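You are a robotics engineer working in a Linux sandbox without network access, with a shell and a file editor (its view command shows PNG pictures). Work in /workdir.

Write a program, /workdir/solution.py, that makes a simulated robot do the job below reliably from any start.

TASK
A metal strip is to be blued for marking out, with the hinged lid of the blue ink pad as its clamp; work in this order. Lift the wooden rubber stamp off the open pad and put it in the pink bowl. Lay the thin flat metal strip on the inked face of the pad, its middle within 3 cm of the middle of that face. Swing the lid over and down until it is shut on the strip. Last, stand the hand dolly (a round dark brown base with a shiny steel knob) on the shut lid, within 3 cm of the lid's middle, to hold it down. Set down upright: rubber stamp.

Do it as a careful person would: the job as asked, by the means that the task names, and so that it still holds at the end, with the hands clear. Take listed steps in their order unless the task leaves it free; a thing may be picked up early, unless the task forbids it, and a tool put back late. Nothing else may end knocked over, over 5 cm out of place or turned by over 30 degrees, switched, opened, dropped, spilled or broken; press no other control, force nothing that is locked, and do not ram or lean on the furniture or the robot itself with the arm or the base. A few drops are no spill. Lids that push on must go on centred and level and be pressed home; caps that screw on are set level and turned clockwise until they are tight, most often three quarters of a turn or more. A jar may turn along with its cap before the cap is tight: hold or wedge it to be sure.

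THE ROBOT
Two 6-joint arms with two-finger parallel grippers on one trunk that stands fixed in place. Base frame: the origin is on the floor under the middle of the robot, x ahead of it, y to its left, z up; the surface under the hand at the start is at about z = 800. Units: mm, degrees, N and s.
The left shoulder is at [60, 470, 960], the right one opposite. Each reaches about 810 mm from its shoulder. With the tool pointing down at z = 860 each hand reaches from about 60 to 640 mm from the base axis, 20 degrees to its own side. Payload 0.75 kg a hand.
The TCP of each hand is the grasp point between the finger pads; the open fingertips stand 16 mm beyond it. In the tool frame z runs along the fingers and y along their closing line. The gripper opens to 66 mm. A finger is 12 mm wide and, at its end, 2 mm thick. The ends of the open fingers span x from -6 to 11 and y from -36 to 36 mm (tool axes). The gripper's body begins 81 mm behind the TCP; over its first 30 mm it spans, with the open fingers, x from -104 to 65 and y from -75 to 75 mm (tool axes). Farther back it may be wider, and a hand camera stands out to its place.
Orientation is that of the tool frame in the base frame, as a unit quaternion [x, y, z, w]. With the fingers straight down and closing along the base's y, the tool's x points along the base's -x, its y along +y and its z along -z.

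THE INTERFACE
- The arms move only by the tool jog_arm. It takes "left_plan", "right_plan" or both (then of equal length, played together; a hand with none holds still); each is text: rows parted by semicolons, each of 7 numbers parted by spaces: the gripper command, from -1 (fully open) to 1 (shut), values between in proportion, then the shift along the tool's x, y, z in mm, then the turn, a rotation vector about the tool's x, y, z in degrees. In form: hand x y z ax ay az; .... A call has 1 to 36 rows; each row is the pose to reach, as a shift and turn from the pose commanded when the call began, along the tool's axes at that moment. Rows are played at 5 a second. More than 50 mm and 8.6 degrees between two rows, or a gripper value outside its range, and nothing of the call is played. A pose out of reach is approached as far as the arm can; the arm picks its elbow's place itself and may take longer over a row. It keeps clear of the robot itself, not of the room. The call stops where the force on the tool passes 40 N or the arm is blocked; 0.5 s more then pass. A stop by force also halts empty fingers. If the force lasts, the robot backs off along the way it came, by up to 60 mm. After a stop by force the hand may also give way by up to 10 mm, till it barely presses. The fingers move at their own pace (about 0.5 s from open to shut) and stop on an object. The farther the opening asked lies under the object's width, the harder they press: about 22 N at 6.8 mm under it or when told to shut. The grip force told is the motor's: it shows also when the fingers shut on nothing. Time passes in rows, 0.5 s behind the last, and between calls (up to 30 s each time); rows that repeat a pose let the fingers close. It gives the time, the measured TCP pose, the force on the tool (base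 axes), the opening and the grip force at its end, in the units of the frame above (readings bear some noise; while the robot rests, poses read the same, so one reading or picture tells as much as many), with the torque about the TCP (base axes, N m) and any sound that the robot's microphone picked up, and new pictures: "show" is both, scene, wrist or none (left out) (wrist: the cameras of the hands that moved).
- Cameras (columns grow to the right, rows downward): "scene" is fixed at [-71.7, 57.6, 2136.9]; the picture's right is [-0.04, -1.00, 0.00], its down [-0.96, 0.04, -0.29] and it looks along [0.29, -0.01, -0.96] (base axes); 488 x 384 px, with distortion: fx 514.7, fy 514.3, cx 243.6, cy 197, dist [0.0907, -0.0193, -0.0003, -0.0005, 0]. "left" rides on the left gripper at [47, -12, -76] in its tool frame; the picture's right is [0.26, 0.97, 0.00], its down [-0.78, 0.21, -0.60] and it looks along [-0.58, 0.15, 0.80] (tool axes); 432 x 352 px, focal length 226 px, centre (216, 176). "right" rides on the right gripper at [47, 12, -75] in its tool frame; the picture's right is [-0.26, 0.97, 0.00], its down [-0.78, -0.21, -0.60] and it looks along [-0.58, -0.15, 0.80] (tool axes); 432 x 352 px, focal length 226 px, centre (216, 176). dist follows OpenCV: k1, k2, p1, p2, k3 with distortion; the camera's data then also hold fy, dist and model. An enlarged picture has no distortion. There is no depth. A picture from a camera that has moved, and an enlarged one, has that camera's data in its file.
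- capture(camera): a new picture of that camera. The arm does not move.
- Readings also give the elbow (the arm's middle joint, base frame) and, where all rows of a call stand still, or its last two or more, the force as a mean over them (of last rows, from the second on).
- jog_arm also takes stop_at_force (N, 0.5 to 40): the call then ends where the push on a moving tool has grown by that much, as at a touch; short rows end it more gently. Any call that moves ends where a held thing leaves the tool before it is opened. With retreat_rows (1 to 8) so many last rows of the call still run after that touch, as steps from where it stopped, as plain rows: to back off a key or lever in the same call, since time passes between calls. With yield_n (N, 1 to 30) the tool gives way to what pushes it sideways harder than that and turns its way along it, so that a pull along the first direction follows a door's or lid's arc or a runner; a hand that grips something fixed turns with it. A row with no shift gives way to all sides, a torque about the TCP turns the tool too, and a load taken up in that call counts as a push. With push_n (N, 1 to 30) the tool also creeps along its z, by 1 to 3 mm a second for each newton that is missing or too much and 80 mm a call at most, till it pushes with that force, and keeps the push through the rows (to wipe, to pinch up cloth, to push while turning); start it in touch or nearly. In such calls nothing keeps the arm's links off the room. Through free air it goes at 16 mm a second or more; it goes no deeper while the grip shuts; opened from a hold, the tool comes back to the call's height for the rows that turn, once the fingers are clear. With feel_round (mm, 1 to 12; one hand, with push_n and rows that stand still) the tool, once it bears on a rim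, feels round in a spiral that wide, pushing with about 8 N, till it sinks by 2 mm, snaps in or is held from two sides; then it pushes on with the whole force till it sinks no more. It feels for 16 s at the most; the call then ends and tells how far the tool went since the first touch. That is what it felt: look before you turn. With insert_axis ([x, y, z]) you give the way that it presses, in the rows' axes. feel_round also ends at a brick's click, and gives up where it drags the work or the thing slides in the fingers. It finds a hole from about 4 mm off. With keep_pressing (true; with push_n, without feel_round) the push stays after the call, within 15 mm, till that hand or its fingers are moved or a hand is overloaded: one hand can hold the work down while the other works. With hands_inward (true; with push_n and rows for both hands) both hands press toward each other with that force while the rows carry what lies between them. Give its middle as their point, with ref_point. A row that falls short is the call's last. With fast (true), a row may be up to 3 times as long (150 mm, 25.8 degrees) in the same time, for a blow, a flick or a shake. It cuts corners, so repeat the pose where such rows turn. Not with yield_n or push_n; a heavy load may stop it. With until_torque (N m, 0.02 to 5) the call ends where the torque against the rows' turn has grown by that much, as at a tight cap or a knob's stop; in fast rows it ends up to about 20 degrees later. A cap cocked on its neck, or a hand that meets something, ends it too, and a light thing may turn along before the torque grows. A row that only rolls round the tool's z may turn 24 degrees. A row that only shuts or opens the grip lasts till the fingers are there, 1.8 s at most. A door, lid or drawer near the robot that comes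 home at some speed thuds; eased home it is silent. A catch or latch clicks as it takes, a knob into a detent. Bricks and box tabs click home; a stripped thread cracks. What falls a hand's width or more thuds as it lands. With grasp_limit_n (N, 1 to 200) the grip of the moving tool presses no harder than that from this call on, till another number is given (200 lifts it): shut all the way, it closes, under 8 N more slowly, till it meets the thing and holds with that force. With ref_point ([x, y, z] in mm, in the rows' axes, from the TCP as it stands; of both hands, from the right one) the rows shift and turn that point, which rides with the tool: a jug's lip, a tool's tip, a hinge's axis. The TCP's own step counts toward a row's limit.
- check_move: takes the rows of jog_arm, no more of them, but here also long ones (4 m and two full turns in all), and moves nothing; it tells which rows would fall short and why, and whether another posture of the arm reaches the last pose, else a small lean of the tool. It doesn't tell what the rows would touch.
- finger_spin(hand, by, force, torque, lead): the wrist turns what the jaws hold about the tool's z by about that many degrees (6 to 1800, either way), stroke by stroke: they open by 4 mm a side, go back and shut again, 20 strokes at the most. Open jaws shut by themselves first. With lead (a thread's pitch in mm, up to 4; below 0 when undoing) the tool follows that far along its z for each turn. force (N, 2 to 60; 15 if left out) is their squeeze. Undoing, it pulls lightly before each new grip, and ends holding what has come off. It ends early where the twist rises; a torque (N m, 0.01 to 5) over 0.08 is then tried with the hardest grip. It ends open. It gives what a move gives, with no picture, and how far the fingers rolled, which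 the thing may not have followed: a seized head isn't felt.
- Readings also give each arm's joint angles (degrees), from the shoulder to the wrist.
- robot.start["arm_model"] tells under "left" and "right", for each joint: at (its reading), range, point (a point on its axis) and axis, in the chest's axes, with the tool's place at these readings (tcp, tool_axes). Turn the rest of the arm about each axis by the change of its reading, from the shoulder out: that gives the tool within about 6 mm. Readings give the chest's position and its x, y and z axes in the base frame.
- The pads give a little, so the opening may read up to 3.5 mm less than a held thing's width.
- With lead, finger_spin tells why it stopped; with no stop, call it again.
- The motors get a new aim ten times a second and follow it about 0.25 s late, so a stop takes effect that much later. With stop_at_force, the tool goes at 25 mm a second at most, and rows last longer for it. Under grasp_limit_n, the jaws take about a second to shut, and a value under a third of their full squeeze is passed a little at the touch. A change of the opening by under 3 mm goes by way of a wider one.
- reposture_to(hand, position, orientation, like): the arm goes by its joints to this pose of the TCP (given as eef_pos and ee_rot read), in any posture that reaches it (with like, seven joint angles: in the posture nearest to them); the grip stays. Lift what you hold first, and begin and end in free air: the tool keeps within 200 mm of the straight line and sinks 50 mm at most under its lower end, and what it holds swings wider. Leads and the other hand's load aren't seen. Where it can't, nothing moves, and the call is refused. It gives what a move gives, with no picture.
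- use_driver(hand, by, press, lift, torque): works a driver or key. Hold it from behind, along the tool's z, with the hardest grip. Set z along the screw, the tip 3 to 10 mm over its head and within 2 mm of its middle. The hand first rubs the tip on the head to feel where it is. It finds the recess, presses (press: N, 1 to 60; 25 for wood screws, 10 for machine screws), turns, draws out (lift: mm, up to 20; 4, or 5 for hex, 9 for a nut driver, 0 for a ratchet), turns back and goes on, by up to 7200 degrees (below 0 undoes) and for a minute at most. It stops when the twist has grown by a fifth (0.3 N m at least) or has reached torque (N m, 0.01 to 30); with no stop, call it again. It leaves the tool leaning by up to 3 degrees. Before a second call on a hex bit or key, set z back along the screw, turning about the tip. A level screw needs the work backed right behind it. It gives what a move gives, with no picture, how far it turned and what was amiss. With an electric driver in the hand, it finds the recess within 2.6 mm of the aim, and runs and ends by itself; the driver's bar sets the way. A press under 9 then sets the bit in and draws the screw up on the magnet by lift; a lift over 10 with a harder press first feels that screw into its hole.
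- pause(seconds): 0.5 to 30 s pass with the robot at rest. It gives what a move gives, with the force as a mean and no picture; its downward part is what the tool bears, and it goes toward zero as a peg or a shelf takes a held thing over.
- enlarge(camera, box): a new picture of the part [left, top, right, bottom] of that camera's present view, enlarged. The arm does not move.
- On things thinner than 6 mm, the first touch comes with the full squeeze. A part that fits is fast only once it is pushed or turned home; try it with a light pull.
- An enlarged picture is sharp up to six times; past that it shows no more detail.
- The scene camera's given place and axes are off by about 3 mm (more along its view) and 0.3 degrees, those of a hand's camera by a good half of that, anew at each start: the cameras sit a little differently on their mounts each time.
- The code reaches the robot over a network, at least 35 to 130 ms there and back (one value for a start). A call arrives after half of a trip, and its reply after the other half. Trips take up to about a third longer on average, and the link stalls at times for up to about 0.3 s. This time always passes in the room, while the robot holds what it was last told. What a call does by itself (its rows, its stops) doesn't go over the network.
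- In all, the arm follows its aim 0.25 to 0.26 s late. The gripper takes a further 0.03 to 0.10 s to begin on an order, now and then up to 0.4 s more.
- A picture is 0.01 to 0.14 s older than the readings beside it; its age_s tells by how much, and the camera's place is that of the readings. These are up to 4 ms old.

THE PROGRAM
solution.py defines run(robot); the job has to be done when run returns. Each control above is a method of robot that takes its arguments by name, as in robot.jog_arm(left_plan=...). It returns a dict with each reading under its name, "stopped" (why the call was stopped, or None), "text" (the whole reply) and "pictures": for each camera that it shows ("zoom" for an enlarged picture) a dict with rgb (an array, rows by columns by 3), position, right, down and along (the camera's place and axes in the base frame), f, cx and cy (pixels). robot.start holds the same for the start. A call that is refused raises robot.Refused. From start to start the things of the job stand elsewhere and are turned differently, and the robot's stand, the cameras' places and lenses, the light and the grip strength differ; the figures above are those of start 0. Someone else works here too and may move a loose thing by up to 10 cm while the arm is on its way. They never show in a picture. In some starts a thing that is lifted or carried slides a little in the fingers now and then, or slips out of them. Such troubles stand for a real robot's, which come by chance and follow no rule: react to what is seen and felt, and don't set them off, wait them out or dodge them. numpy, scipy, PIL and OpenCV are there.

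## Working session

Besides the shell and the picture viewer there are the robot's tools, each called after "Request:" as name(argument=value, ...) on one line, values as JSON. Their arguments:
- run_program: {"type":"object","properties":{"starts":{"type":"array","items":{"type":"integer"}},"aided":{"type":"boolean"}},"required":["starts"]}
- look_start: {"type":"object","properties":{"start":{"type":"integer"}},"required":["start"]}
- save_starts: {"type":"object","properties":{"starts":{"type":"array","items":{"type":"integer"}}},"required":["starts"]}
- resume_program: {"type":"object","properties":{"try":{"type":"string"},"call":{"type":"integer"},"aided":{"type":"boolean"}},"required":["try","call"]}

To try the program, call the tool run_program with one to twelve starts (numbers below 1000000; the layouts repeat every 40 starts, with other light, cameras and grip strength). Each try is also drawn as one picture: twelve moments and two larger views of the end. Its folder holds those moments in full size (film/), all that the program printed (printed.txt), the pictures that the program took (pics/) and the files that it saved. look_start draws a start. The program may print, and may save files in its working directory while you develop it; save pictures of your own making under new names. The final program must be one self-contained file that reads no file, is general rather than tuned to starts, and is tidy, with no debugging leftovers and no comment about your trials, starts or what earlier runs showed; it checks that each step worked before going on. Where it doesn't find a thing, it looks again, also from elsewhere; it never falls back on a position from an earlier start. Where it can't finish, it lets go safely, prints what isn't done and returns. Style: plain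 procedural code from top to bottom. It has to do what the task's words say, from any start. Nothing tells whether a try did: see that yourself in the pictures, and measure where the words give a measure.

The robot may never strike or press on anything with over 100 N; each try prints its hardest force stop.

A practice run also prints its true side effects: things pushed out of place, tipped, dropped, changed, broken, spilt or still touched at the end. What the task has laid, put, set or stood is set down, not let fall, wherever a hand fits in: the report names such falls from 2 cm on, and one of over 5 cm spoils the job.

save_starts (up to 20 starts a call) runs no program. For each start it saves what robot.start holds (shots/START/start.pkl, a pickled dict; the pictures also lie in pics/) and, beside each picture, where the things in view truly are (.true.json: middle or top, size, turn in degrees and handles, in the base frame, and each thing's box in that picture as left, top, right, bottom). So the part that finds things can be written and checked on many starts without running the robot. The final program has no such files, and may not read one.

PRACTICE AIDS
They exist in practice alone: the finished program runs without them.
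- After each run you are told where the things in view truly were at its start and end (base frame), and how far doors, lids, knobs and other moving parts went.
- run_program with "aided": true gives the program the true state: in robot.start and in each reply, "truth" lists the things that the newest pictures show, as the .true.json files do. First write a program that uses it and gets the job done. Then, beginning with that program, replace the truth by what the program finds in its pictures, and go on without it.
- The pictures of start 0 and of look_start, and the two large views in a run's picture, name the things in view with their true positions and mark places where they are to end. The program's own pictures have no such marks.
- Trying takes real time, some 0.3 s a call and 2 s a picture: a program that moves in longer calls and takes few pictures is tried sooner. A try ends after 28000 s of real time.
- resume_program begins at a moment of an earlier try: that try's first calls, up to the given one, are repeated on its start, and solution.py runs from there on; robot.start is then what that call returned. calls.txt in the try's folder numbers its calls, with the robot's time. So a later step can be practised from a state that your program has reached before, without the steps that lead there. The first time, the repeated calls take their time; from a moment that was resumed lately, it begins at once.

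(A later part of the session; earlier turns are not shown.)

```bash
cd /workdir && cat src/1_vision*
```

```text
"""Blue a metal strip in the ink pad: stamp into the bowl, strip onto the pad, lid shut, dolly on top.

The scene camera finds the things and maps the table's grain. The hand cameras are located on
that map, which tells where the soft arms truly are. Units are mm, degrees and N, in the base frame.
"""
import cv2
import numpy as np
from scipy.optimize import least_squares
from scipy.spatial import ConvexHull
from scipy.spatial.transform import Rotation

TABLE = 800.0
UP = np.array([0.0, 0.0, 1.0])
MAP_CORNER, MAP_SIZE, WORK_SIZE = (120, -480), (760, 1000), (660, 1000)


# ---------------------------------------------------------------- shapes

def turn(vector):
    """Rotation matrix of a rotation vector in degrees."""
    return Rotation.from_rotvec(np.asarray(vector, float), degrees=True).as_matrix()


def turn_of(matrix):
    return Rotation.from_matrix(matrix).as_rotvec(degrees=True)


def unit(vector):
    return vector / (np.linalg.norm(vector) + 1e-9)


def swing_to(start, end):
    """The shortest turn from one direction to another, as a rotation vector."""
    return unit(np.cross(start, end)) * np.degrees(np.arccos(np.clip(unit(start) @ unit(end), -1, 1)))


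def tilt_of(thing):
    return np.linalg.norm(swing_to(thing["R"][:, 2], UP))


def heading(vector):
    return np.degrees(np.arctan2(vector[1], vector[0]))


def flat_distance(a, b):
    return float(np.hypot(a[0] - b[0], a[1] - b[1]))


def box(xs, ys, zs):
    return np.array([[x, y, z] for x in xs for y in ys for z in zs], float)


def slab(xs, ys, zs):
    """A box with points all over its top and bottom, so that it keeps its shape when a part is cut off."""
    return box(np.linspace(*xs, 7), np.linspace(*ys, 9), zs)


def turned(*profile):
    """Points of a convex body of revolution, from (radius, height) pairs."""
    a = np.radians(np.arange(0, 360, 15))
    return np.vstack([np.c_[r * np.cos(a), r * np.sin(a), np.full(len(a), z)] for r, z in profile])


# Each thing is a list of convex parts (the colours that it may show, points); its origin is the middle of its foot.
SHAPES = {
    "stamp": [("orange steel", box((-14, 14), (-30, 30), (4, 19.5))),
              ("orange", turned((8.5, 19.5), (6.5, 36))),
              ("orange", turned((6.5, 36), (8, 48))),
              ("orange", turned((8, 48), (13, 56.5), (14.5, 63), (13, 69.5), (9.3, 74.3), (5, 76.7), (0, 77.5)))],
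    "dolly": [("brown", turned((30, 0), (30, 14), (26, 18))),
              ("brown", turned((13, 18), (13, 38))),
              ("steel wood", turned((13, 38), (18, 46), (18, 53), (12, 61), (0, 63)))],
    "strip": [("steel", box((-8, 8), (-25, 25), (2.8, 3)))],
    "bowl": [("pink steel", turned((48, 0), (84, 56)))],
    "pad": [("blue", slab((-33.5, 33.5), (-52.5, 52.5), (11, 13))),
            ("dark", slab((-36, 36), (-55, 55), (0, 11)))],
}
RUBBER = box((-13, 13), (-29, 29), (0, 4))
GRIP_POINT = {"stamp": UP * 62, "dolly": UP * 49, "strip": UP * 0, "bowl": UP * 0, "pad": UP * 0}
HIDDEN_BY = {"stamp": ("black", "pink"), "dolly": ("black",), "strip": ("black", "blue", "brown"),
             "bowl": ("black", "orange", "blue"), "pad": ("orange", "steel", "black", "brown")}
# Turns from upright in which a thing lies on a level surface, and some in which it may lean on something.
LYING = {"stamp": ([0, 90, 0], [110, 0, 0]), "dolly": ([0, 109, 0],)}
LEANING = {"stamp": ([0, 30, 0], [0, 75, 0], [22, 0, 0], [90, 0, 0]), "dolly": ([0, 20, 0], [0, 90, 0])}
HINGE = np.array([37.0, 0.0, 11.0])
LID_LENGTH, LID_THICK, TAB_LENGTH = 73.0, 8.0, 6.0
LID = [slab((-LID_LENGTH, -1), (-55, 55), (0, LID_THICK)),
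       box((-LID_LENGTH - TAB_LENGTH, -LID_LENGTH), (-14, 14), (LID_THICK - 3, LID_THICK))]


def make_thing(kind, place, axes=np.eye(3), lid=0.0, leaning=False):
    return {"kind": kind, "p": np.array(place, float), "R": axes, "lid": lid, "leaning": leaning}


def on_lid(pad, points, angle=None):
    """Base coordinates of points given from the hinge, in the axes of the shut lid."""
    swing = turn([0, pad["lid"] if angle is None else angle, 0])
    return pad["p"] + (HINGE + np.asarray(points, float) @ swing.T) @ pad["R"].T


def parts_of(thing):
    parts = [(colour, thing["p"] + points @ thing["R"].T) for colour, points in SHAPES[thing["kind"]]]
    if thing["kind"] == "pad":
        parts += [("dark", on_lid(thing, points)) for points in LID]
    if thing["kind"] == "stamp" and thing["R"][2, 2] < 0.5:
        parts += [("dark", thing["p"] + RUBBER @ thing["R"].T)]
    return parts


def points_of(thing):
    return np.vstack([points for _, points in parts_of(thing)] + [thing["p"]])


def resting(thing, height):
    """The thing, raised or lowered until its lowest point is at this height."""
    return dict(thing, p=thing["p"] + UP * (height - points_of(thing)[:, 2].min()))


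# ---------------------------------------------------------------- pictures

# Mean and spread of (log brightness, log red/green, log blue/green), relative to the table's wood.
COLOURS = {
    "wood": ((-0.10, 0.00, 0.00), (0.45, 0.035, 0.04)),
    "blue": ((-1.05, -0.35, 0.80), (0.45, 0.12, 0.22)),
    "brown": ((-1.10, 0.15, 0.06), (0.35, 0.07, 0.08)),
    "orange": ((-0.20, 0.10, -0.16), (0.40, 0.05, 0.06)),
    "pink": ((0.25, 0.04, 0.22), (0.30, 0.07, 0.045)),
    "steel": ((0.20, -0.15, 0.20), (0.45, 0.04, 0.06)),
    "black": ((-1.45, -0.14, 0.20), (0.35, 0.09, 0.12)),
}


def make_view(picture, tint=None):
    """A picture's camera, its colours relative to the wood, and each pixel's colour class."""
    logs = np.log(cv2.GaussianBlur(picture["rgb"].astype(np.float32), (0, 0), 0.7) + 6)
    tone = np.dstack([logs[..., 1], logs[..., 0] - logs[..., 1], logs[..., 2] - logs[..., 1]])
    woody = (tone[..., 0] > 4.1) & (tone[..., 1] > 0.08) & (tone[..., 1] < 0.45) & (tone[..., 2] < -0.13)
    if tint is not None:
        woody &= np.linalg.norm(tone[..., 1:] - tint, axis=-1) < 0.08
    if woody.sum() > 300:
        wood = np.median(tone[woody], axis=0)
    else:
        wood = np.r_[4.9, (0.2, -0.29) if tint is None else tint]
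    tone = (tone - wood).astype(np.float32)
    odds = {name: (1 + (((tone - np.float32(mean)) / np.float32(spread)) ** 2).sum(-1) / 8) ** -5.5
            for name, (mean, spread) in COLOURS.items()}
    total = sum(odds.values()) + 1e-7
    odds["dark"] = odds["blue"] + odds["black"] + odds["brown"]
    axes = np.array([picture["right"], picture["down"], picture["along"]], float).T
    return {"p": np.array(picture["position"], float), "R": Rotation.from_matrix(axes).as_matrix(),
            "f": np.array([picture["f"], picture.get("fy", picture["f"])]),
            "centre": np.array([picture["cx"], picture["cy"]]) - 0.5, "dist": picture.get("dist"),
            "rgb": picture["rgb"], "tone": tone, "tint": wood[1:], "fingers": [],
            "is": {name: value / total for name, value in odds.items()}}


def project(view, points):
    """Pixels of base points; those behind the camera land far outside the picture."""
    local = (points - view["p"]) @ view["R"]
    xy = np.where(local[..., 2:] > 5, local[..., :2] / np.maximum(local[..., 2:], 5), 20.0)
    if view["dist"] is not None:
        k1, k2, p1, p2, k3 = view["dist"]
        x, y = xy[..., 0], xy[..., 1]
        r2 = np.minimum(x * x + y * y, 1.0)
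        tangential = np.stack([2 * p1 * x * y + p2 * (r2 + 2 * x * x), p1 * (r2 + 2 * y * y) + 2 * p2 * x * y], -1)
        xy = xy * (1 + r2 * (k1 + r2 * (k2 + r2 * k3)))[..., None] + tangential
    return xy * view["f"] + view["centre"]


def sample(image, pixels):
    return cv2.remap(image, pixels.astype(np.float32), None, cv2.INTER_LINEAR)


def in_picture(view, pixels, margin=0):
    size = np.array(view["rgb"].shape[1::-1])
    return ((pixels >= margin) & (pixels <= size - 1 - margin)).all(-1)


def in_sight(view, points):
    """Which points lie in the picture and are not behind the fingers."""
    rays = (points - view["p"]) @ view["R"]
    seen = in_picture(view, project(view, points), 3)
    for planes in view["fingers"]:
        slope = rays @ planes[:, :3].T + 1e-9
        cut = -planes[:, 3] / slope
        seen &= np.where(slope < 0, cut, 0).max(1) > np.where(slope > 0, cut, 1).min(1).clip(None, 1)
    return seen


def level_grid(corner, size, step, height):
    x, y = np.meshgrid(corner[0] + np.arange(0, size[0], step), corner[1] + np.arange(0, size[1], step))
    return np.dstack([x, y, np.full(x.shape, float(height))])


# ---------------------------------------------------------------- finding things

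def outline(view, thing):
    """Points along the thing's outline: base points, outward normals in the picture, and part numbers."""
    hulls = []
    for number, (colour, points) in enumerate(parts_of(thing)):
        depth = np.linalg.norm(points.mean(0) - view["p"])
        points = points[in_picture(view, project(view, points), -600)]
        if len(points) > 3:
            pixels = project(view, points)
            order = cv2.convexHull(pixels.astype(np.float32), returnPoints=False).ravel()
            sides = np.roll(pixels[order], -1, 0) - pixels[order]
            lengths = np.linalg.norm(sides, axis=1) + 1e-9
            hulls.append({"number": number, "colour": colour.split()[0], "depth": depth, "corners": points[order],
                          "pixels": pixels[order], "lengths": lengths,
                          "normals": np.c_[sides[:, 1], -sides[:, 0]] / lengths[:, None]})
    spacing = np.clip(sum(hull["lengths"].sum() for hull in hulls) / 200, 1.5, 6)
    result = [(np.zeros((0, 3)), np.zeros((0, 2)), np.zeros(0, int))]
    for hull in hulls:
        ends = np.cumsum(hull["lengths"])
        along = np.arange(spacing / 2, ends[-1], spacing)
        side = np.searchsorted(ends, along)
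        share = ((ends[side] - along) / hull["lengths"][side])[:, None]
        points = hull["corners"][side] * share + np.roll(hull["corners"], -1, 0)[side] * (1 - share)
        seen = np.ones(len(points), bool)
        beyond = project(view, points) + hull["normals"][side]
        for other in hulls:
            if other is not hull and (other["colour"] == hull["colour"] or other["depth"] < hull["depth"]):
                seen &= ((beyond[:, None] - other["pixels"]) * other["normals"]).sum(-1).max(1) > 0
        result.append((points[seen], hull["normals"][side][seen], np.full(seen.sum(), hull["number"])))
    return [np.concatenate(column) for column in zip(*result)]


def edges_near(view, thing, reach):
    """For each outline point in the picture, the best edge within reach (pixels) of it."""
    points, normals, part = outline(view, thing)
    pixels = project(view, points)
    keep = in_sight(view, points)
    if keep.sum() < 8:
        return None
    points, normals, part, pixels = points[keep], normals[keep], part[keep], pixels[keep]
    steps = np.arange(-reach - 3, reach + 3.25, 0.5)
    lines = pixels[:, None] + steps[:, None] * normals[:, None]
    tone = sample(view["tone"], lines) / np.float32([0.35, 0.1, 0.1])
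    change = np.linalg.norm(tone[:, 8:-4] - tone[:, 4:-8], axis=-1)
    border = np.zeros_like(change)
    for i, (colours, _) in enumerate(parts_of(thing)):
        shown = [sample(view["is"][colour], lines[part == i]) for colour in colours.split() if i in part]
        for own, worth in [(sum(shown), 1.0), (shown[0], 0.5)] if shown else ():
            inner, outer = (own[:, :-12] + own[:, 2:-10]) / 2, (own[:, 12:] + own[:, 10:-2]) / 2
            border[part == i] = np.maximum(border[part == i], inner * (1 - outer) * worth)
    strength = change / (change + 0.7) * np.sqrt(border)
    offsets = steps[6:-6]
    best = np.argmax(strength * (change + 0.1) ** 0.5 * np.exp(-0.5 * (offsets / (reach + 1)) ** 2), axis=1)
    hidden = sum(sample(view["is"][colour], lines[:, :1])[:, 0] for colour in HIDDEN_BY[thing["kind"]])
    return {"points": points, "normals": normals, "part": part, "offset": offsets[best],
            "strength": strength[np.arange(len(best)), best], "hidden": hidden,
            "framed": keep.sum() / min(len(keep), 200), "around": lines[:, -1:]}


def silhouette(view, thing):
    mask = np.zeros(view["rgb"].shape[:2], np.uint8)
    for _, points in parts_of(thing):
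        cv2.fillConvexPoly(mask, cv2.convexHull(project(view, points).round().astype(np.int32)), 1)
    return mask > 0


def match_of(view, thing):
    """How well the picture bears out the thing's pose, from 0 to 1."""
    edges = edges_near(view, thing, 1)
    if edges is None:
        return 0.0
    on_edge = np.minimum(edges["strength"] / 0.5, 1)
    counts = 1 - edges["hidden"] * (1 - on_edge)
    shown = min(1.0, counts.mean() * edges["framed"])
    match = on_edge.sum() / (counts.sum() + 1e-6) * (0.75 + 0.25 * shown)
    match *= min(1.0, shown / (0.25 if view["fingers"] else 0.5))
    if thing["kind"] == "strip":
        beside = sum(sample(view["is"][colour], edges["around"]) for colour in ("wood", "blue", "pink", "brown"))
        inside = project(view, thing["p"] + slab((-5, 5), (-22, 22), (3, 3)) @ thing["R"].T)[None]
        bare = sum(sample(view["is"][colour], inside) for colour in ("wood", "blue"))
        match *= min(1.0, beside.mean() / 0.7) * min(1.0, 1.15 - 1.15 * bare.mean())
    if thing["kind"] == "stamp" and not view["fingers"]:
        covered = silhouette(view, thing)
        near = cv2.dilate(covered.astype(np.uint8), np.ones((3, 3)), iterations=int(covered.sum() ** 0.5 / 4)) > 0
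        filled = sum(view["is"][colour][covered] for colour in ("orange", "steel", "blue", "brown"))
        beside = view["is"]["orange"][near & ~covered]
        match *= min(1.0, 1.15 * filled.sum() / (covered.sum() + 1))
        match *= min(1.0, 1.25 - beside.sum() / (covered.sum() + 1))
    if thing["kind"] == "pad" and not view["fingers"]:
        blue = view["is"]["blue"] > 0.6
        covered = cv2.dilate(silhouette(view, thing).astype(np.uint8), np.ones((3, 3))) > 0
        near = silhouette(view, make_thing("pad", thing["p"], thing["R"] * [3, 2, 1]))
        match *= min(1.0, (blue & covered).sum() / (covered.sum() + 1) / 0.3)
        match *= ((blue & covered).sum() / ((blue & (near | covered)).sum() + 1)) ** 2
    return float(match)


def fit(view, thing, slack, reaches=(8, 5, 3, 2, 2)):
    """Move the thing's outline onto the picture's edges, and rate the match.

    slack tells how far x, y, z, the turns about them and the lid's angle may be off.
    """
    slack = np.maximum(np.array(slack, float), 1e-3)
    thing, moved = dict(thing), np.zeros(7)
    for reach in reaches:
        edges = edges_near(view, thing, reach)
        if edges is None:
            break
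        points, offsets = edges["points"], edges["offset"]
        pivot = thing["R"] @ GRIP_POINT[thing["kind"]]
        swing = np.cross(thing["R"][:, 1], np.radians(points - on_lid(thing, [0, 0, 0])))
        motions = np.array([*np.broadcast_to(np.eye(3)[:, None], (3, *points.shape)),
                            *[np.cross(axis, np.radians(points - thing["p"] - pivot)) for axis in np.eye(3)],
                            swing * (edges["part"] > 1)[:, None]])
        slopes = ((project(view, points + motions) - project(view, points)) * edges["normals"]).sum(-1).T
        step = np.zeros(7)
        for _ in range(4):
            weight = edges["strength"] ** 2 / (1 + ((offsets - slopes @ step) / (0.35 * reach)) ** 2) / reach
            step = np.linalg.solve(slopes.T @ (slopes * weight[:, None]) + np.diag(slack ** -2.0),
                                   slopes.T @ (weight * offsets) - moved / slack ** 2)
        moved += step
        thing["p"] = thing["p"] + step[:3] + pivot - turn(step[3:6]) @ pivot
        thing["R"] = turn(step[3:6]) @ thing["R"]
        thing["lid"] = float(np.clip(thing["lid"] + step[6], 0, 170))
    return dict(thing, match=match_of(view, thing))


def spots(view, colour, height, radius, count):
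    """The places on the table over which, at this height, a patch of this colour and size stands out most."""
    grid = level_grid(MAP_CORNER, WORK_SIZE, 3, TABLE + height)
    shown = sample(view["is"][colour], project(view, grid))
    response = cv2.GaussianBlur(shown, (0, 0), radius / 6) - cv2.GaussianBlur(shown, (0, 0), radius / 2)
    peaks = np.argwhere((response >= cv2.dilate(response, np.ones((9, 9)))) & (response > 0.04))
    peaks = sorted(map(tuple, peaks), key=lambda peak: -response[peak])
    return [grid[peak] - UP * height for peak in peaks[:count]]


def upright_guesses(view, kind):
    """Poses in which a thing of this kind might stand in the view."""
    if kind == "bowl":
        return [make_thing(kind, place) for place in spots(view, "pink", 50, 90, 3)]
    if kind == "dolly":
        return [make_thing(kind, place) for place in spots(view, "brown", 15, 40, 4) + spots(view, "steel", 52, 18, 8)]
    if kind == "pad":
        return [make_thing(kind, place - turn(UP * yaw)[:, 0] * back, turn(UP * yaw), lid)
                for place in spots(view, "blue", 25, 80, 1) for yaw in range(0, 360, 20)
                for lid, back in ((0, 0), (60, 0), (120, 15), (120, 30), (165, 37))]
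    places = spots(view, "steel", 3, 16, 14) if kind == "strip" else spots(view, "orange", 30, 28, 3)
    return [make_thing(kind, place, turn(UP * yaw)) for place in places for yaw in range(0, 180, 30)]


def toppled_guesses(view, kind, leaning):
    """Poses in which a thing of this kind might lie or lean in the view."""
    colour, heights = ("orange", (25, 55)) if kind == "stamp" else ("brown", (10,))
    poses = [turn(UP * yaw) @ turn(fall) for yaw in range(0, 360, 30) for fall in (LEANING if leaning else LYING)[kind]]
    return [resting(make_thing(kind, place - R[:, 2] * height, R, leaning=leaning), TABLE)
            for place in spots(view, colour, 20, 28, 2) for R in poses for height in heights]


def slack_of(thing, shift, rise=0.0):
    """How a thing is free to differ from a guess: in few ways, if it rests on a level surface."""
    if thing["leaning"]:
        return [shift, shift, 5, 6, 6, shift, 0]
    round_thing = thing["kind"] in ("bowl", "dolly") and tilt_of(thing) < 10
    return [shift, shift, rise, 0, 0, 0 if round_thing else shift, shift if thing["kind"] == "pad" else 0]


def best_fit(view, guesses):
    found = sorted((fit(view, guess, slack_of(guess, 30), (10, 6, 3)) for guess in guesses),
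                   key=lambda thing: -thing["match"])
    return max((fit(view, thing, slack_of(thing, 10), (3, 2, 2)) for thing in found[:4]),
               key=lambda thing: thing["match"], default={"match": 0.0})


def search(view, kind, before=None, fell=False):
    """The best match for a thing of this kind anywhere in the view.

    A shut pad looks alike from both ends, so it is taken to face roughly as it did before.
    """
    best = best_fit(view, [guess for guess in upright_guesses(view, kind)
                           if kind != "pad" or not before or guess["R"][:, 0] @ before["R"][:, 0] > 0.5])
    for leaning in (False, True):
        if kind in LYING and best["match"] < (0.94 if fell else 0.8):
            toppled = best_fit(view, toppled_guesses(view, kind, leaning))
            if toppled["match"] > best["match"] + 0.06 and tilt_of(toppled) > 12:
                best = toppled
    return best


# ---------------------------------------------------------------- locating a hand camera

MAP_GRID = level_grid(MAP_CORNER, MAP_SIZE, 1, TABLE)


def grain_seen(view):
    """The table's grain as the view shows it, on the map's grid, and where that is valid."""
    bare = (view["is"]["wood"] > 0.3).astype(np.uint8)
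    bare = cv2.erode(cv2.morphologyEx(bare, cv2.MORPH_CLOSE, np.ones((7, 7))), np.ones((7, 7)))
    pixels = project(view, MAP_GRID)
    rays = MAP_GRID - view["p"]
    sharp = (rays ** 2).sum(-1) / np.abs(rays[..., 2]) < 3.3 * view["f"][0]
    valid = (sample(bare.astype(np.float32), pixels) > 0.99) & sharp
    level = np.log(sample(view["rgb"].astype(np.float32).sum(-1), pixels) + 10)
    weight = valid.astype(np.float32)
    fine, coarse = (cv2.GaussianBlur(level * weight, (0, 0), width) / (cv2.GaussianBlur(weight, (0, 0), width) + 1e-3)
                    for width in (1, 4))
    return np.clip(fine - coarse, -0.12, 0.12) * weight, valid


def match_patches(grain_map, view, reach):
    """Table points as the view places them, where the map has them, and how sure each axis is."""
    grain, valid = grain_seen(view)
    half, seen, mapped, sure = 18, [], [], []
    usable = (cv2.blur(np.float32(valid), (37, 37)) > 0.65) & (cv2.blur(np.float32(grain_map != 0), (37, 37)) > 0.5)
    edge = half + reach
    for y, x in np.argwhere(usable[edge:-edge:12, edge:-edge:12]) * 12 + edge:
        score = cv2.matchTemplate(grain_map[y - edge:y + edge + 1, x - edge:x + edge + 1],
                                  grain[y - half:y + half + 1, x - half:x + half + 1], cv2.TM_CCORR_NORMED)
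        _, top, _, (i, j) = cv2.minMaxLoc(score)
        if top > 0.4 and 0 < min(i, j) and max(i, j) < 2 * reach:
            before = np.array([score[j, i - 1], score[j - 1, i]])
            after = np.array([score[j, i + 1], score[j + 1, i]])
            bend = 2 * top - before - after + 1e-6
            seen.append(MAP_GRID[y, x])
            mapped.append(MAP_GRID[y, x, :2] + [i - reach, j - reach] + (after - before) / (2 * bend))
            sure.append(np.minimum(np.sqrt(bend / 0.1), 1))
    return np.array(seen), np.array(mapped), np.array(sure)


def softened(misses, scale):
    """Misses reshaped so that those far over the scale count little in a sum of squares."""
    return np.sign(misses) * scale * np.sqrt(np.log1p((misses / scale) ** 2))


def locate_camera(grain_map, view):
    """The view with its camera moved to where its grain fits the map, or None."""
    moved = np.zeros(6)
    located = view
    for reach, scales in ((28, (10, 4, 2)), (8, (1.5, 0.5)), (4, (1.0, 0.5))):
        seen, mapped, sure = match_patches(grain_map, located, reach)
        if len(seen) < 15:
            return None
        rays = (seen - located["p"]) @ located["R"]

        def misses(change):
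            place, way = view["p"] + change[:3], rays @ (turn(change[3:]) @ view["R"]).T
            return ((place + way * (TABLE - place[2]) / way[:, 2:])[:, :2] - mapped) * sure

        for scale in scales:
            prior = 1 / np.array([6, 6, 6, 2, 2, 2])
            moved = least_squares(lambda change: np.r_[softened(misses(change).ravel(), scale), change * prior],
                                  moved).x
        located = dict(view, p=view["p"] + moved[:3], R=turn(moved[3:]) @ view["R"])
        agree = np.linalg.norm(misses(moved), axis=1) < 0.7
    trusted = agree.sum() >= 25 and agree.mean() > 0.6
    plausible = np.linalg.norm(moved[:3]) < 30 and np.linalg.norm(moved[3:]) < 9
    return dict(located, support=int(agree.sum())) if trusted and plausible else None
```

```bash
cd /workdir && cat src/2_motion*
```

```text
# ---------------------------------------------------------------- moving the arms

HANDS = ("left", "right")
JOINTS = [0, 1, 3, 4, 5, 6]
OPEN, TIP, FLANK = 66.0, 16.0, 0.25
TIP_CORNER = np.array([6.5, 0.0, TIP])
# Spreads of an arm's hidden errors: its joints' offsets, then shift and turn of the map and of its camera's mount.
ERROR_SPREAD = np.r_[0.6, 0.4, 0.4, 2.2, 1.5, 2.4, np.repeat([4.5, 0.2, 1.5, 0.15], 3)]
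ERROR_DRIFT = np.repeat([0.0, 0.0, 0.3, 0.04, 0.0, 0.0], 3)
LOCATING_NOISE = np.repeat([0.4, 0.07], 3)


def make_rig(robot):
    """Everything that is known about the robot and the table."""
    rig = {"robot": robot, "now": robot.start, "things": {}, "tint": {}, "done": {}, "failed": [], "fell": set(),
           "map": np.zeros(MAP_GRID.shape[:2], np.float32)}
    for hand in HANDS:
        model = robot.start["arm_model"][hand]
        points = np.array(model["point"])[JOINTS] + robot.start["chest position"]
        axes = np.array(model["axis"])[JOINTS]
        tcp = np.array(model["tcp"]) + robot.start["chest position"]
        rig[hand] = {"at": np.array(model["at"])[JOINTS], "range": np.array(model["range"])[JOINTS],
                     "points": points, "axes": axes / np.linalg.norm(axes, axis=1)[:, None], "tcp": tcp,
                     "tool": Rotation.from_matrix(np.array(model["tool_axes"]).T).as_matrix(),
                     "links": np.linalg.norm(np.diff([points[1], points[2], points[4], tcp], axis=0), axis=1),
                     "shoulder": points[1], "way": np.zeros(6), "opening": OPEN, "held": None,
                     "errors": np.zeros(18), "doubt": np.diag(ERROR_SPREAD ** 2)}
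    return rig


def forward(arm, angles):
    """The tool's place, axes and Jacobian (per degree) at these joint angles."""
    R, t, axes, points = np.eye(3), np.zeros(3), [], []
    for axis, point, change in zip(arm["axes"], arm["points"], np.radians(angles - arm["at"])):
        axes.append(R @ axis)
        points.append(R @ point + t)
        joint = cv2.Rodrigues(axis * change)[0]
        t, R = t + R @ (point - joint @ point), R @ joint
    p = R @ arm["tcp"] + t
    return p, R @ arm["tool"], np.c_[np.radians(np.cross(axes, p - np.array(points))), axes].T


def inverse(arm, p, R, angles):
    """The joint angles near the given ones that put the tool at this pose."""
    scale = np.array([1, 1, 1, 3, 3, 3])
    for _ in range(25):
        place, axes, jacobian = forward(arm, angles)
        miss, jacobian = np.r_[p - place, turn_of(R @ axes.T)] * scale, jacobian * scale[:, None]
        step = np.linalg.solve(jacobian.T @ jacobian + 0.02 * np.eye(6), jacobian.T @ miss)
        angles = angles + step / max(1.0, np.abs(step).max() / 15)
        if np.abs(step).max() < 0.01:
            break
    return angles


def posture(arm, p, R):
    """The upper arm's slope, the bends of elbow and wrist and the rolls of forearm and hand at this pose."""
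    upper, fore, hand = arm["links"]
    reach = p - R[:, 2] * hand - arm["shoulder"]
    length = np.linalg.norm(reach)
    elbow = np.arccos(np.clip((length ** 2 - upper ** 2 - fore ** 2) / (2 * upper * fore), -1, 1))
    droop = np.arcsin(reach[2] / length) - np.arctan2(upper * np.sin(elbow), fore + upper * np.cos(elbow))
    x, y, z = R.T @ turn(UP * heading(reach)) @ turn([0, -np.degrees(droop), 0])
    return np.degrees([droop + elbow, elbow, np.arccos(np.clip(z[0], -1, 1)),
                       np.arctan2(z[1], -z[2]), np.arctan2(y[0], -x[0])])


def friction_lag(arm, angles, way):
    """How far each joint rests from its command after it has moved this way (+1, -1 or 0)."""
    p, R, _ = forward(arm, angles)
    lever = flat_distance(p - R[:, 2] * arm["links"][2], arm["shoulder"])
    rising = np.array([-0.12, -0.65, -0.4, -0.25, -0.3, -0.2])
    falling = np.array([0.12, max(0.6, 0.0045 * lever - 0.4), 0.6, 0.25, 0.35, 0.2])
    return (rising + falling) / 2 + way * (rising - falling) / 2


def read_pose(rig, hand):
    return np.array(rig["now"][hand + "_eef_pos"]), Rotation.from_quat(rig["now"][hand + "_ee_rot"]).as_matrix()


def read_angles(rig, hand):
    return np.array(rig["now"][hand + "_joint angles"])[JOINTS]


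def error_terms(arm, angles):
    """How each hidden error shifts and turns the tool at these joint angles."""
    _, R, jacobian = forward(arm, angles)
    return np.c_[jacobian, np.eye(6), np.kron(np.eye(2), R)]


def correction(arm, angles):
    """The shift and the turn from the tool's pose as read to its true one."""
    error = error_terms(arm, angles) @ arm["errors"]
    return error[:3], turn(error[3:])


def learn_errors(arm, angles, shift, twist):
    """Update the hidden errors by a measured correction, as a Kalman filter does."""
    terms, doubt = error_terms(arm, angles), arm["doubt"] + np.diag(ERROR_DRIFT ** 2)
    gain = doubt @ terms.T @ np.linalg.inv(terms @ doubt @ terms.T + np.diag(LOCATING_NOISE ** 2))
    arm["errors"] = arm["errors"] + gain @ (np.r_[shift, turn_of(twist)] - terms @ arm["errors"])
    arm["doubt"] = doubt - gain @ terms @ doubt


def tool_pose(rig, hand):
    """Where the tool truly is."""
    (p, R), (shift, twist) = read_pose(rig, hand), correction(rig[hand], read_angles(rig, hand))
    return p + shift, twist @ R


def between(a, b, step, degrees=5.0):
    """Evenly spaced poses after a, up to b."""
    swing = turn_of(b[1] @ a[1].T)
    count = int(np.ceil(max(np.linalg.norm(b[0] - a[0]) / step, np.linalg.norm(swing) / degrees, 1e-6)))
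    return [(a[0] + (b[0] - a[0]) * k / count, turn(swing * k / count) @ a[1]) for k in range(1, count + 1)]


def route(arm, a, b, step):
    """Poses after a, up to b, turning the way round that keeps the hand's roll within its range."""
    swing = turn_of(b[1] @ a[1].T)
    if np.linalg.norm(swing) < 120:
        return between(a, b, step)
    roll = (posture(arm, *a)[4] + posture(arm, *b)[4]) / 2
    middle = min((((a[0] + b[0]) / 2, turn(UP * yaw) @ turn(swing / 2) @ a[1]) for yaw in (0, 180)),
                 key=lambda pose: abs(posture(arm, *pose)[4] - roll))
    return between(a, middle, step) + between(middle, b, step)


def jog(rig, hand, rows, **options):
    """Play rows of (opening, shift, turn). True if nothing stopped them."""
    plan = ";".join(" ".join(f"{value:.3f}" for value in (1 - 2 * opening / OPEN, *shift, *swing))
                    for opening, shift, swing in rows)
    rig["now"] = rig["robot"].jog_arm(**{hand + "_plan": plan}, **options)
    rig[hand]["opening"] = rows[-1][0]
    return rig["now"]["stopped"] is None


def move(rig, hand, poses, step=25.0):
    """Take the tool through these poses, step mm a row, leading each joint by its friction lag."""
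    arm = rig[hand]
    path = [tool_pose(rig, hand)]
    for pose in poses:
        path += route(arm, path[-1], pose, step)
    del path[0]
    while path:
        angles = inverse(arm, *read_pose(rig, hand), read_angles(rig, hand))
        aims = [forward(arm, angles - friction_lag(arm, angles, arm["way"]))[:2]]
        rested = angles
        while path and len(aims) < 31:
            (p, R), (shift, twist) = path.pop(0), correction(arm, angles)
            angles = inverse(arm, p - shift, twist.T @ R, angles)
            going = np.abs(angles - rested) > 0.12
            arm["way"] = np.where(going, np.sign(angles - rested), arm["way"])
            rested = np.where(going, angles, rested)
            aims += between(aims[-1], forward(arm, angles - friction_lag(arm, angles, arm["way"]))[:2], 48, 8)
        p0, R0 = aims[0]
        if not jog(rig, hand, [(arm["opening"], R0.T @ (p - p0), turn_of(R0.T @ R)) for p, R in aims[1:37]]):
            return False
    return True


def settle(rig, hand, pose, within=2.0, step=25.0, via=()):
    """Move to a pose and correct until the tool rests there. True if it got there unhindered."""
    for poses in ([*via, pose], [pose], [pose], [pose], [pose]):
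        if not move(rig, hand, poses, step):
            return False
        p, R = tool_pose(rig, hand)
        miss = np.linalg.norm(p - pose[0])
        if miss < within and np.linalg.norm(turn_of(R @ pose[1].T)) < within:
            break
    return miss < 3 * within + 4


def set_fingers(rig, hand, opening, rows=1):
    """Open or shut the fingers over so many rows; returns the opening that they reach."""
    openings = np.linspace(min(rig["now"][hand + "_width"], OPEN), opening, rows + 1)[1:]
    if not jog(rig, hand, [(value, np.zeros(3), np.zeros(3)) for value in (*openings, opening)]):
        jog(rig, hand, [(opening, np.zeros(3), np.zeros(3))] * 2)
    return rig["now"][hand + "_width"]


def touch_down(rig, hand, limit):
    """Lower the tool in small steps until it stalls on something, then ease the pressure. True if it stalled."""
    top, shortfall = tool_pose(rig, hand)[0][2], 0.0
    firm = max(rig["now"][hand + "_wrist_force"][2], 5) + 13
    while top - tool_pose(rig, hand)[0][2] < limit:
        p, R = tool_pose(rig, hand)
        if not move(rig, hand, [(p - UP * 2.5, R)]):
            return True
        shortfall = max(0.0, shortfall + 2.5 - (p[2] - tool_pose(rig, hand)[0][2]))
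        if shortfall > (1.5 if rig["now"][hand + "_wrist_force"][2] > firm else 4.5):
            jog(rig, hand, [(rig[hand]["opening"], R.T @ UP * (shortfall + 0.5), np.zeros(3))])
            return True
    return False


def tool_axes(azimuth, lean, roll=0.0):
    """Fingers down, leaning forward toward the azimuth, then rolled about their own axis."""
    return turn(UP * azimuth) @ turn([0, 180 - lean, 0]) @ turn(UP * roll)


def stand_off(pose, distance):
    """A pose back along the fingers and above the given one."""
    return pose[0] + unit(UP - pose[1][:, 2]) * distance, pose[1]


def backed(pose, distance):
    return pose[0] - pose[1][:, 2] * distance, pose[1]


def raised(pose, height):
    return pose[0] + UP * height, pose[1]


def azimuth_to(rig, hand, place):
    return heading(place - rig[hand]["shoulder"])


def facing(R):
    """The azimuth toward which a tool with these axes leans, or would lean."""
    return heading(np.cross(R[:, 1], UP))


def park(rig, hand):
    """Raise the hand and take it to its own side, out of the scene camera's sight lines; a load stays upright."""
    arm, (p, R) = rig[hand], tool_pose(rig, hand)
    axes = turn(-UP * facing(R)) @ R if arm["held"] else tool_axes(0, 0)
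    home = arm["shoulder"] + [190, 0, 80] + (UP + axes[:, 2]) * arm["links"][2]
    if np.linalg.norm(p - home) > 40:
        inward = unit((arm["shoulder"] - p) * [1, 1, 0])
        rise = max(0.0, TABLE + (190 if arm["held"] else 160) - p[2])
        move(rig, hand, [(p + (UP + inward * 0.3) * rise, R), (home, axes)], 35)


# ---------------------------------------------------------------- keeping clear of things

def finger_points(opening, step=6):
    """Points on the fingers, which widen from their tips like pyramids, in tool axes."""
    points = []
    for back in np.r_[0:36:step, 36:90:2 * step]:
        half = min(4 + FLANK * back, 21)
        ys = max(opening, 0.2) / 2 + np.linspace(0.08 * back, min(2 + 0.43 * back, 27), 3)
        points.append(box(np.linspace(2.5 - half, 2.5 + half, 5), np.r_[ys, -ys], [TIP - back]))
    return np.vstack(points)


def gripper_points(opening):
    """Points on the fingers, their rail and the two cameras, in tool axes."""
    return np.vstack([finger_points(opening),
                      box((-24, 0, 24), np.linspace(-76, 76, 11), (-73, -98)),
                      box((38, 50, 62), (-26, -9, 9, 26), (-72, -85, -98)),
                      box((-120, -100, -80, -60), (-26, 0, 26), (-88, -130))])


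def planes_of(points):
    return np.unique(ConvexHull(points).equations.round(4), axis=0)


def body_of(points):
    """A convex body, as its middle, its radius and the planes of its faces."""
    return points.mean(0), np.linalg.norm(points - points.mean(0), axis=1).max(), planes_of(points)


def obstacles(rig, without=()):
    """The known things as convex bodies."""
    bodies = []
    for kind, thing in rig["things"].items():
        parts = [points for _, points in parts_of(thing)]
        if kind == "bowl":
            wall = np.array([[44, 0, 0], [49, 0, 0], [80, 0, 56], [86, 0, 56]], float)
            parts = [thing["p"] + np.vstack([wall @ turn(UP * a).T, wall @ turn(UP * (a + 30)).T])
                     for a in range(0, 360, 30)]
        names = ["pad", "pad", "lid", "lid"] if kind == "pad" else [kind] * len(parts)
        bodies += [part for part, name in zip(parts, names) if name not in without]
    return [body_of(points) for points in bodies]


def clearance(bodies, points, pose):
    """The gap between points that ride with the tool and the nearest body, 30 mm at most.

    The table counts only for the gripper's own body: the fingers and their load may touch it.
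    """
    placed = pose[0] + points @ pose[1].T
    gap = placed[points[:, 2] < -70, 2].min(initial=TABLE + 30) - TABLE
    for middle, radius, planes in bodies:
        near = placed[np.linalg.norm(placed - middle, axis=1) < radius + gap]
        if len(near):
            gap = min(gap, (near @ planes[:, :3].T + planes[:, 3]).max(1).min())
    return gap


def strain(arm, poses):
    """Zero for poses that the arm takes with ease, more near its limits, infinite beyond them."""
    slope, elbow, wrist, forearm_roll, hand_roll = np.array([posture(arm, *pose) for pose in poses]).T
    if (slope.min() < 11 or elbow.min() < 17 or elbow.max() > 150 or wrist.min() < 10 or wrist.max() > 120
            or np.abs(forearm_roll).max() > 110 or np.abs(hand_roll).max() > 160):
        return np.inf
    return (1.5 * max(0.0, 36 - elbow.min()) + max(0.0, 22 - wrist.min())
            + max(0.0, np.abs(hand_roll).max() - 70) / 10)


def crowding(gap):
    return np.inf if gap < 0 else 4 * max(0.0, 14 - gap) + 30 * max(0.0, 3 - gap)


def cheapest(plans):
    return min((plan for plan in plans if plan and np.isfinite(plan["cost"])), key=lambda plan: plan["cost"],
               default=None)


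def clear_path(bodies, points, path):
    """The path, raised so that the points pass as low as is safe over the bodies."""
    heights = []
    for p, R in path:
        rise = 0.0
        while clearance(bodies, points, (p + UP * rise, R)) < 14 and rise < 150:
            rise += 4
        heights.append(p[2] + rise)
    return [(np.r_[p[:2], max(heights[max(0, i - 1):i + 2])], R) for i, (p, R) in enumerate(path)]


def detour(arm, bodies, start, end, height):
    """Poses at this height from start to end, bent so that a load goes round tall things where the arm can."""
    straight = [start] + route(arm, start, end, 15)
    share = np.linspace(0, 1, len(straight))[:, None]
    line = np.array([np.r_[p[:2], height] for p, _ in straight])
    sideways = unit(np.cross(UP, end[0] - start[0]))
    plans = []
    for bend in range(-120, 121, 30):
        for skew in (0.6, 1.0, 1.7):
            places = line + sideways * bend * np.sin(np.pi * share ** skew)
            steps = np.linalg.norm(np.gradient(places, axis=0), axis=1)
            risk = sum(np.maximum(radius + 30 - np.hypot(*(places - middle)[:, :2].T), 0) * (middle[2] - TABLE)
                       for middle, radius, _ in bodies) / 700
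            path = [(place, R) for place, (_, R) in zip(places, straight)]
            plans.append({"cost": steps @ (1 + risk) + min(strain(arm, path[1::2]), 1000), "path": path})
    return [start, *cheapest(plans)["path"][1:-1], end]
```

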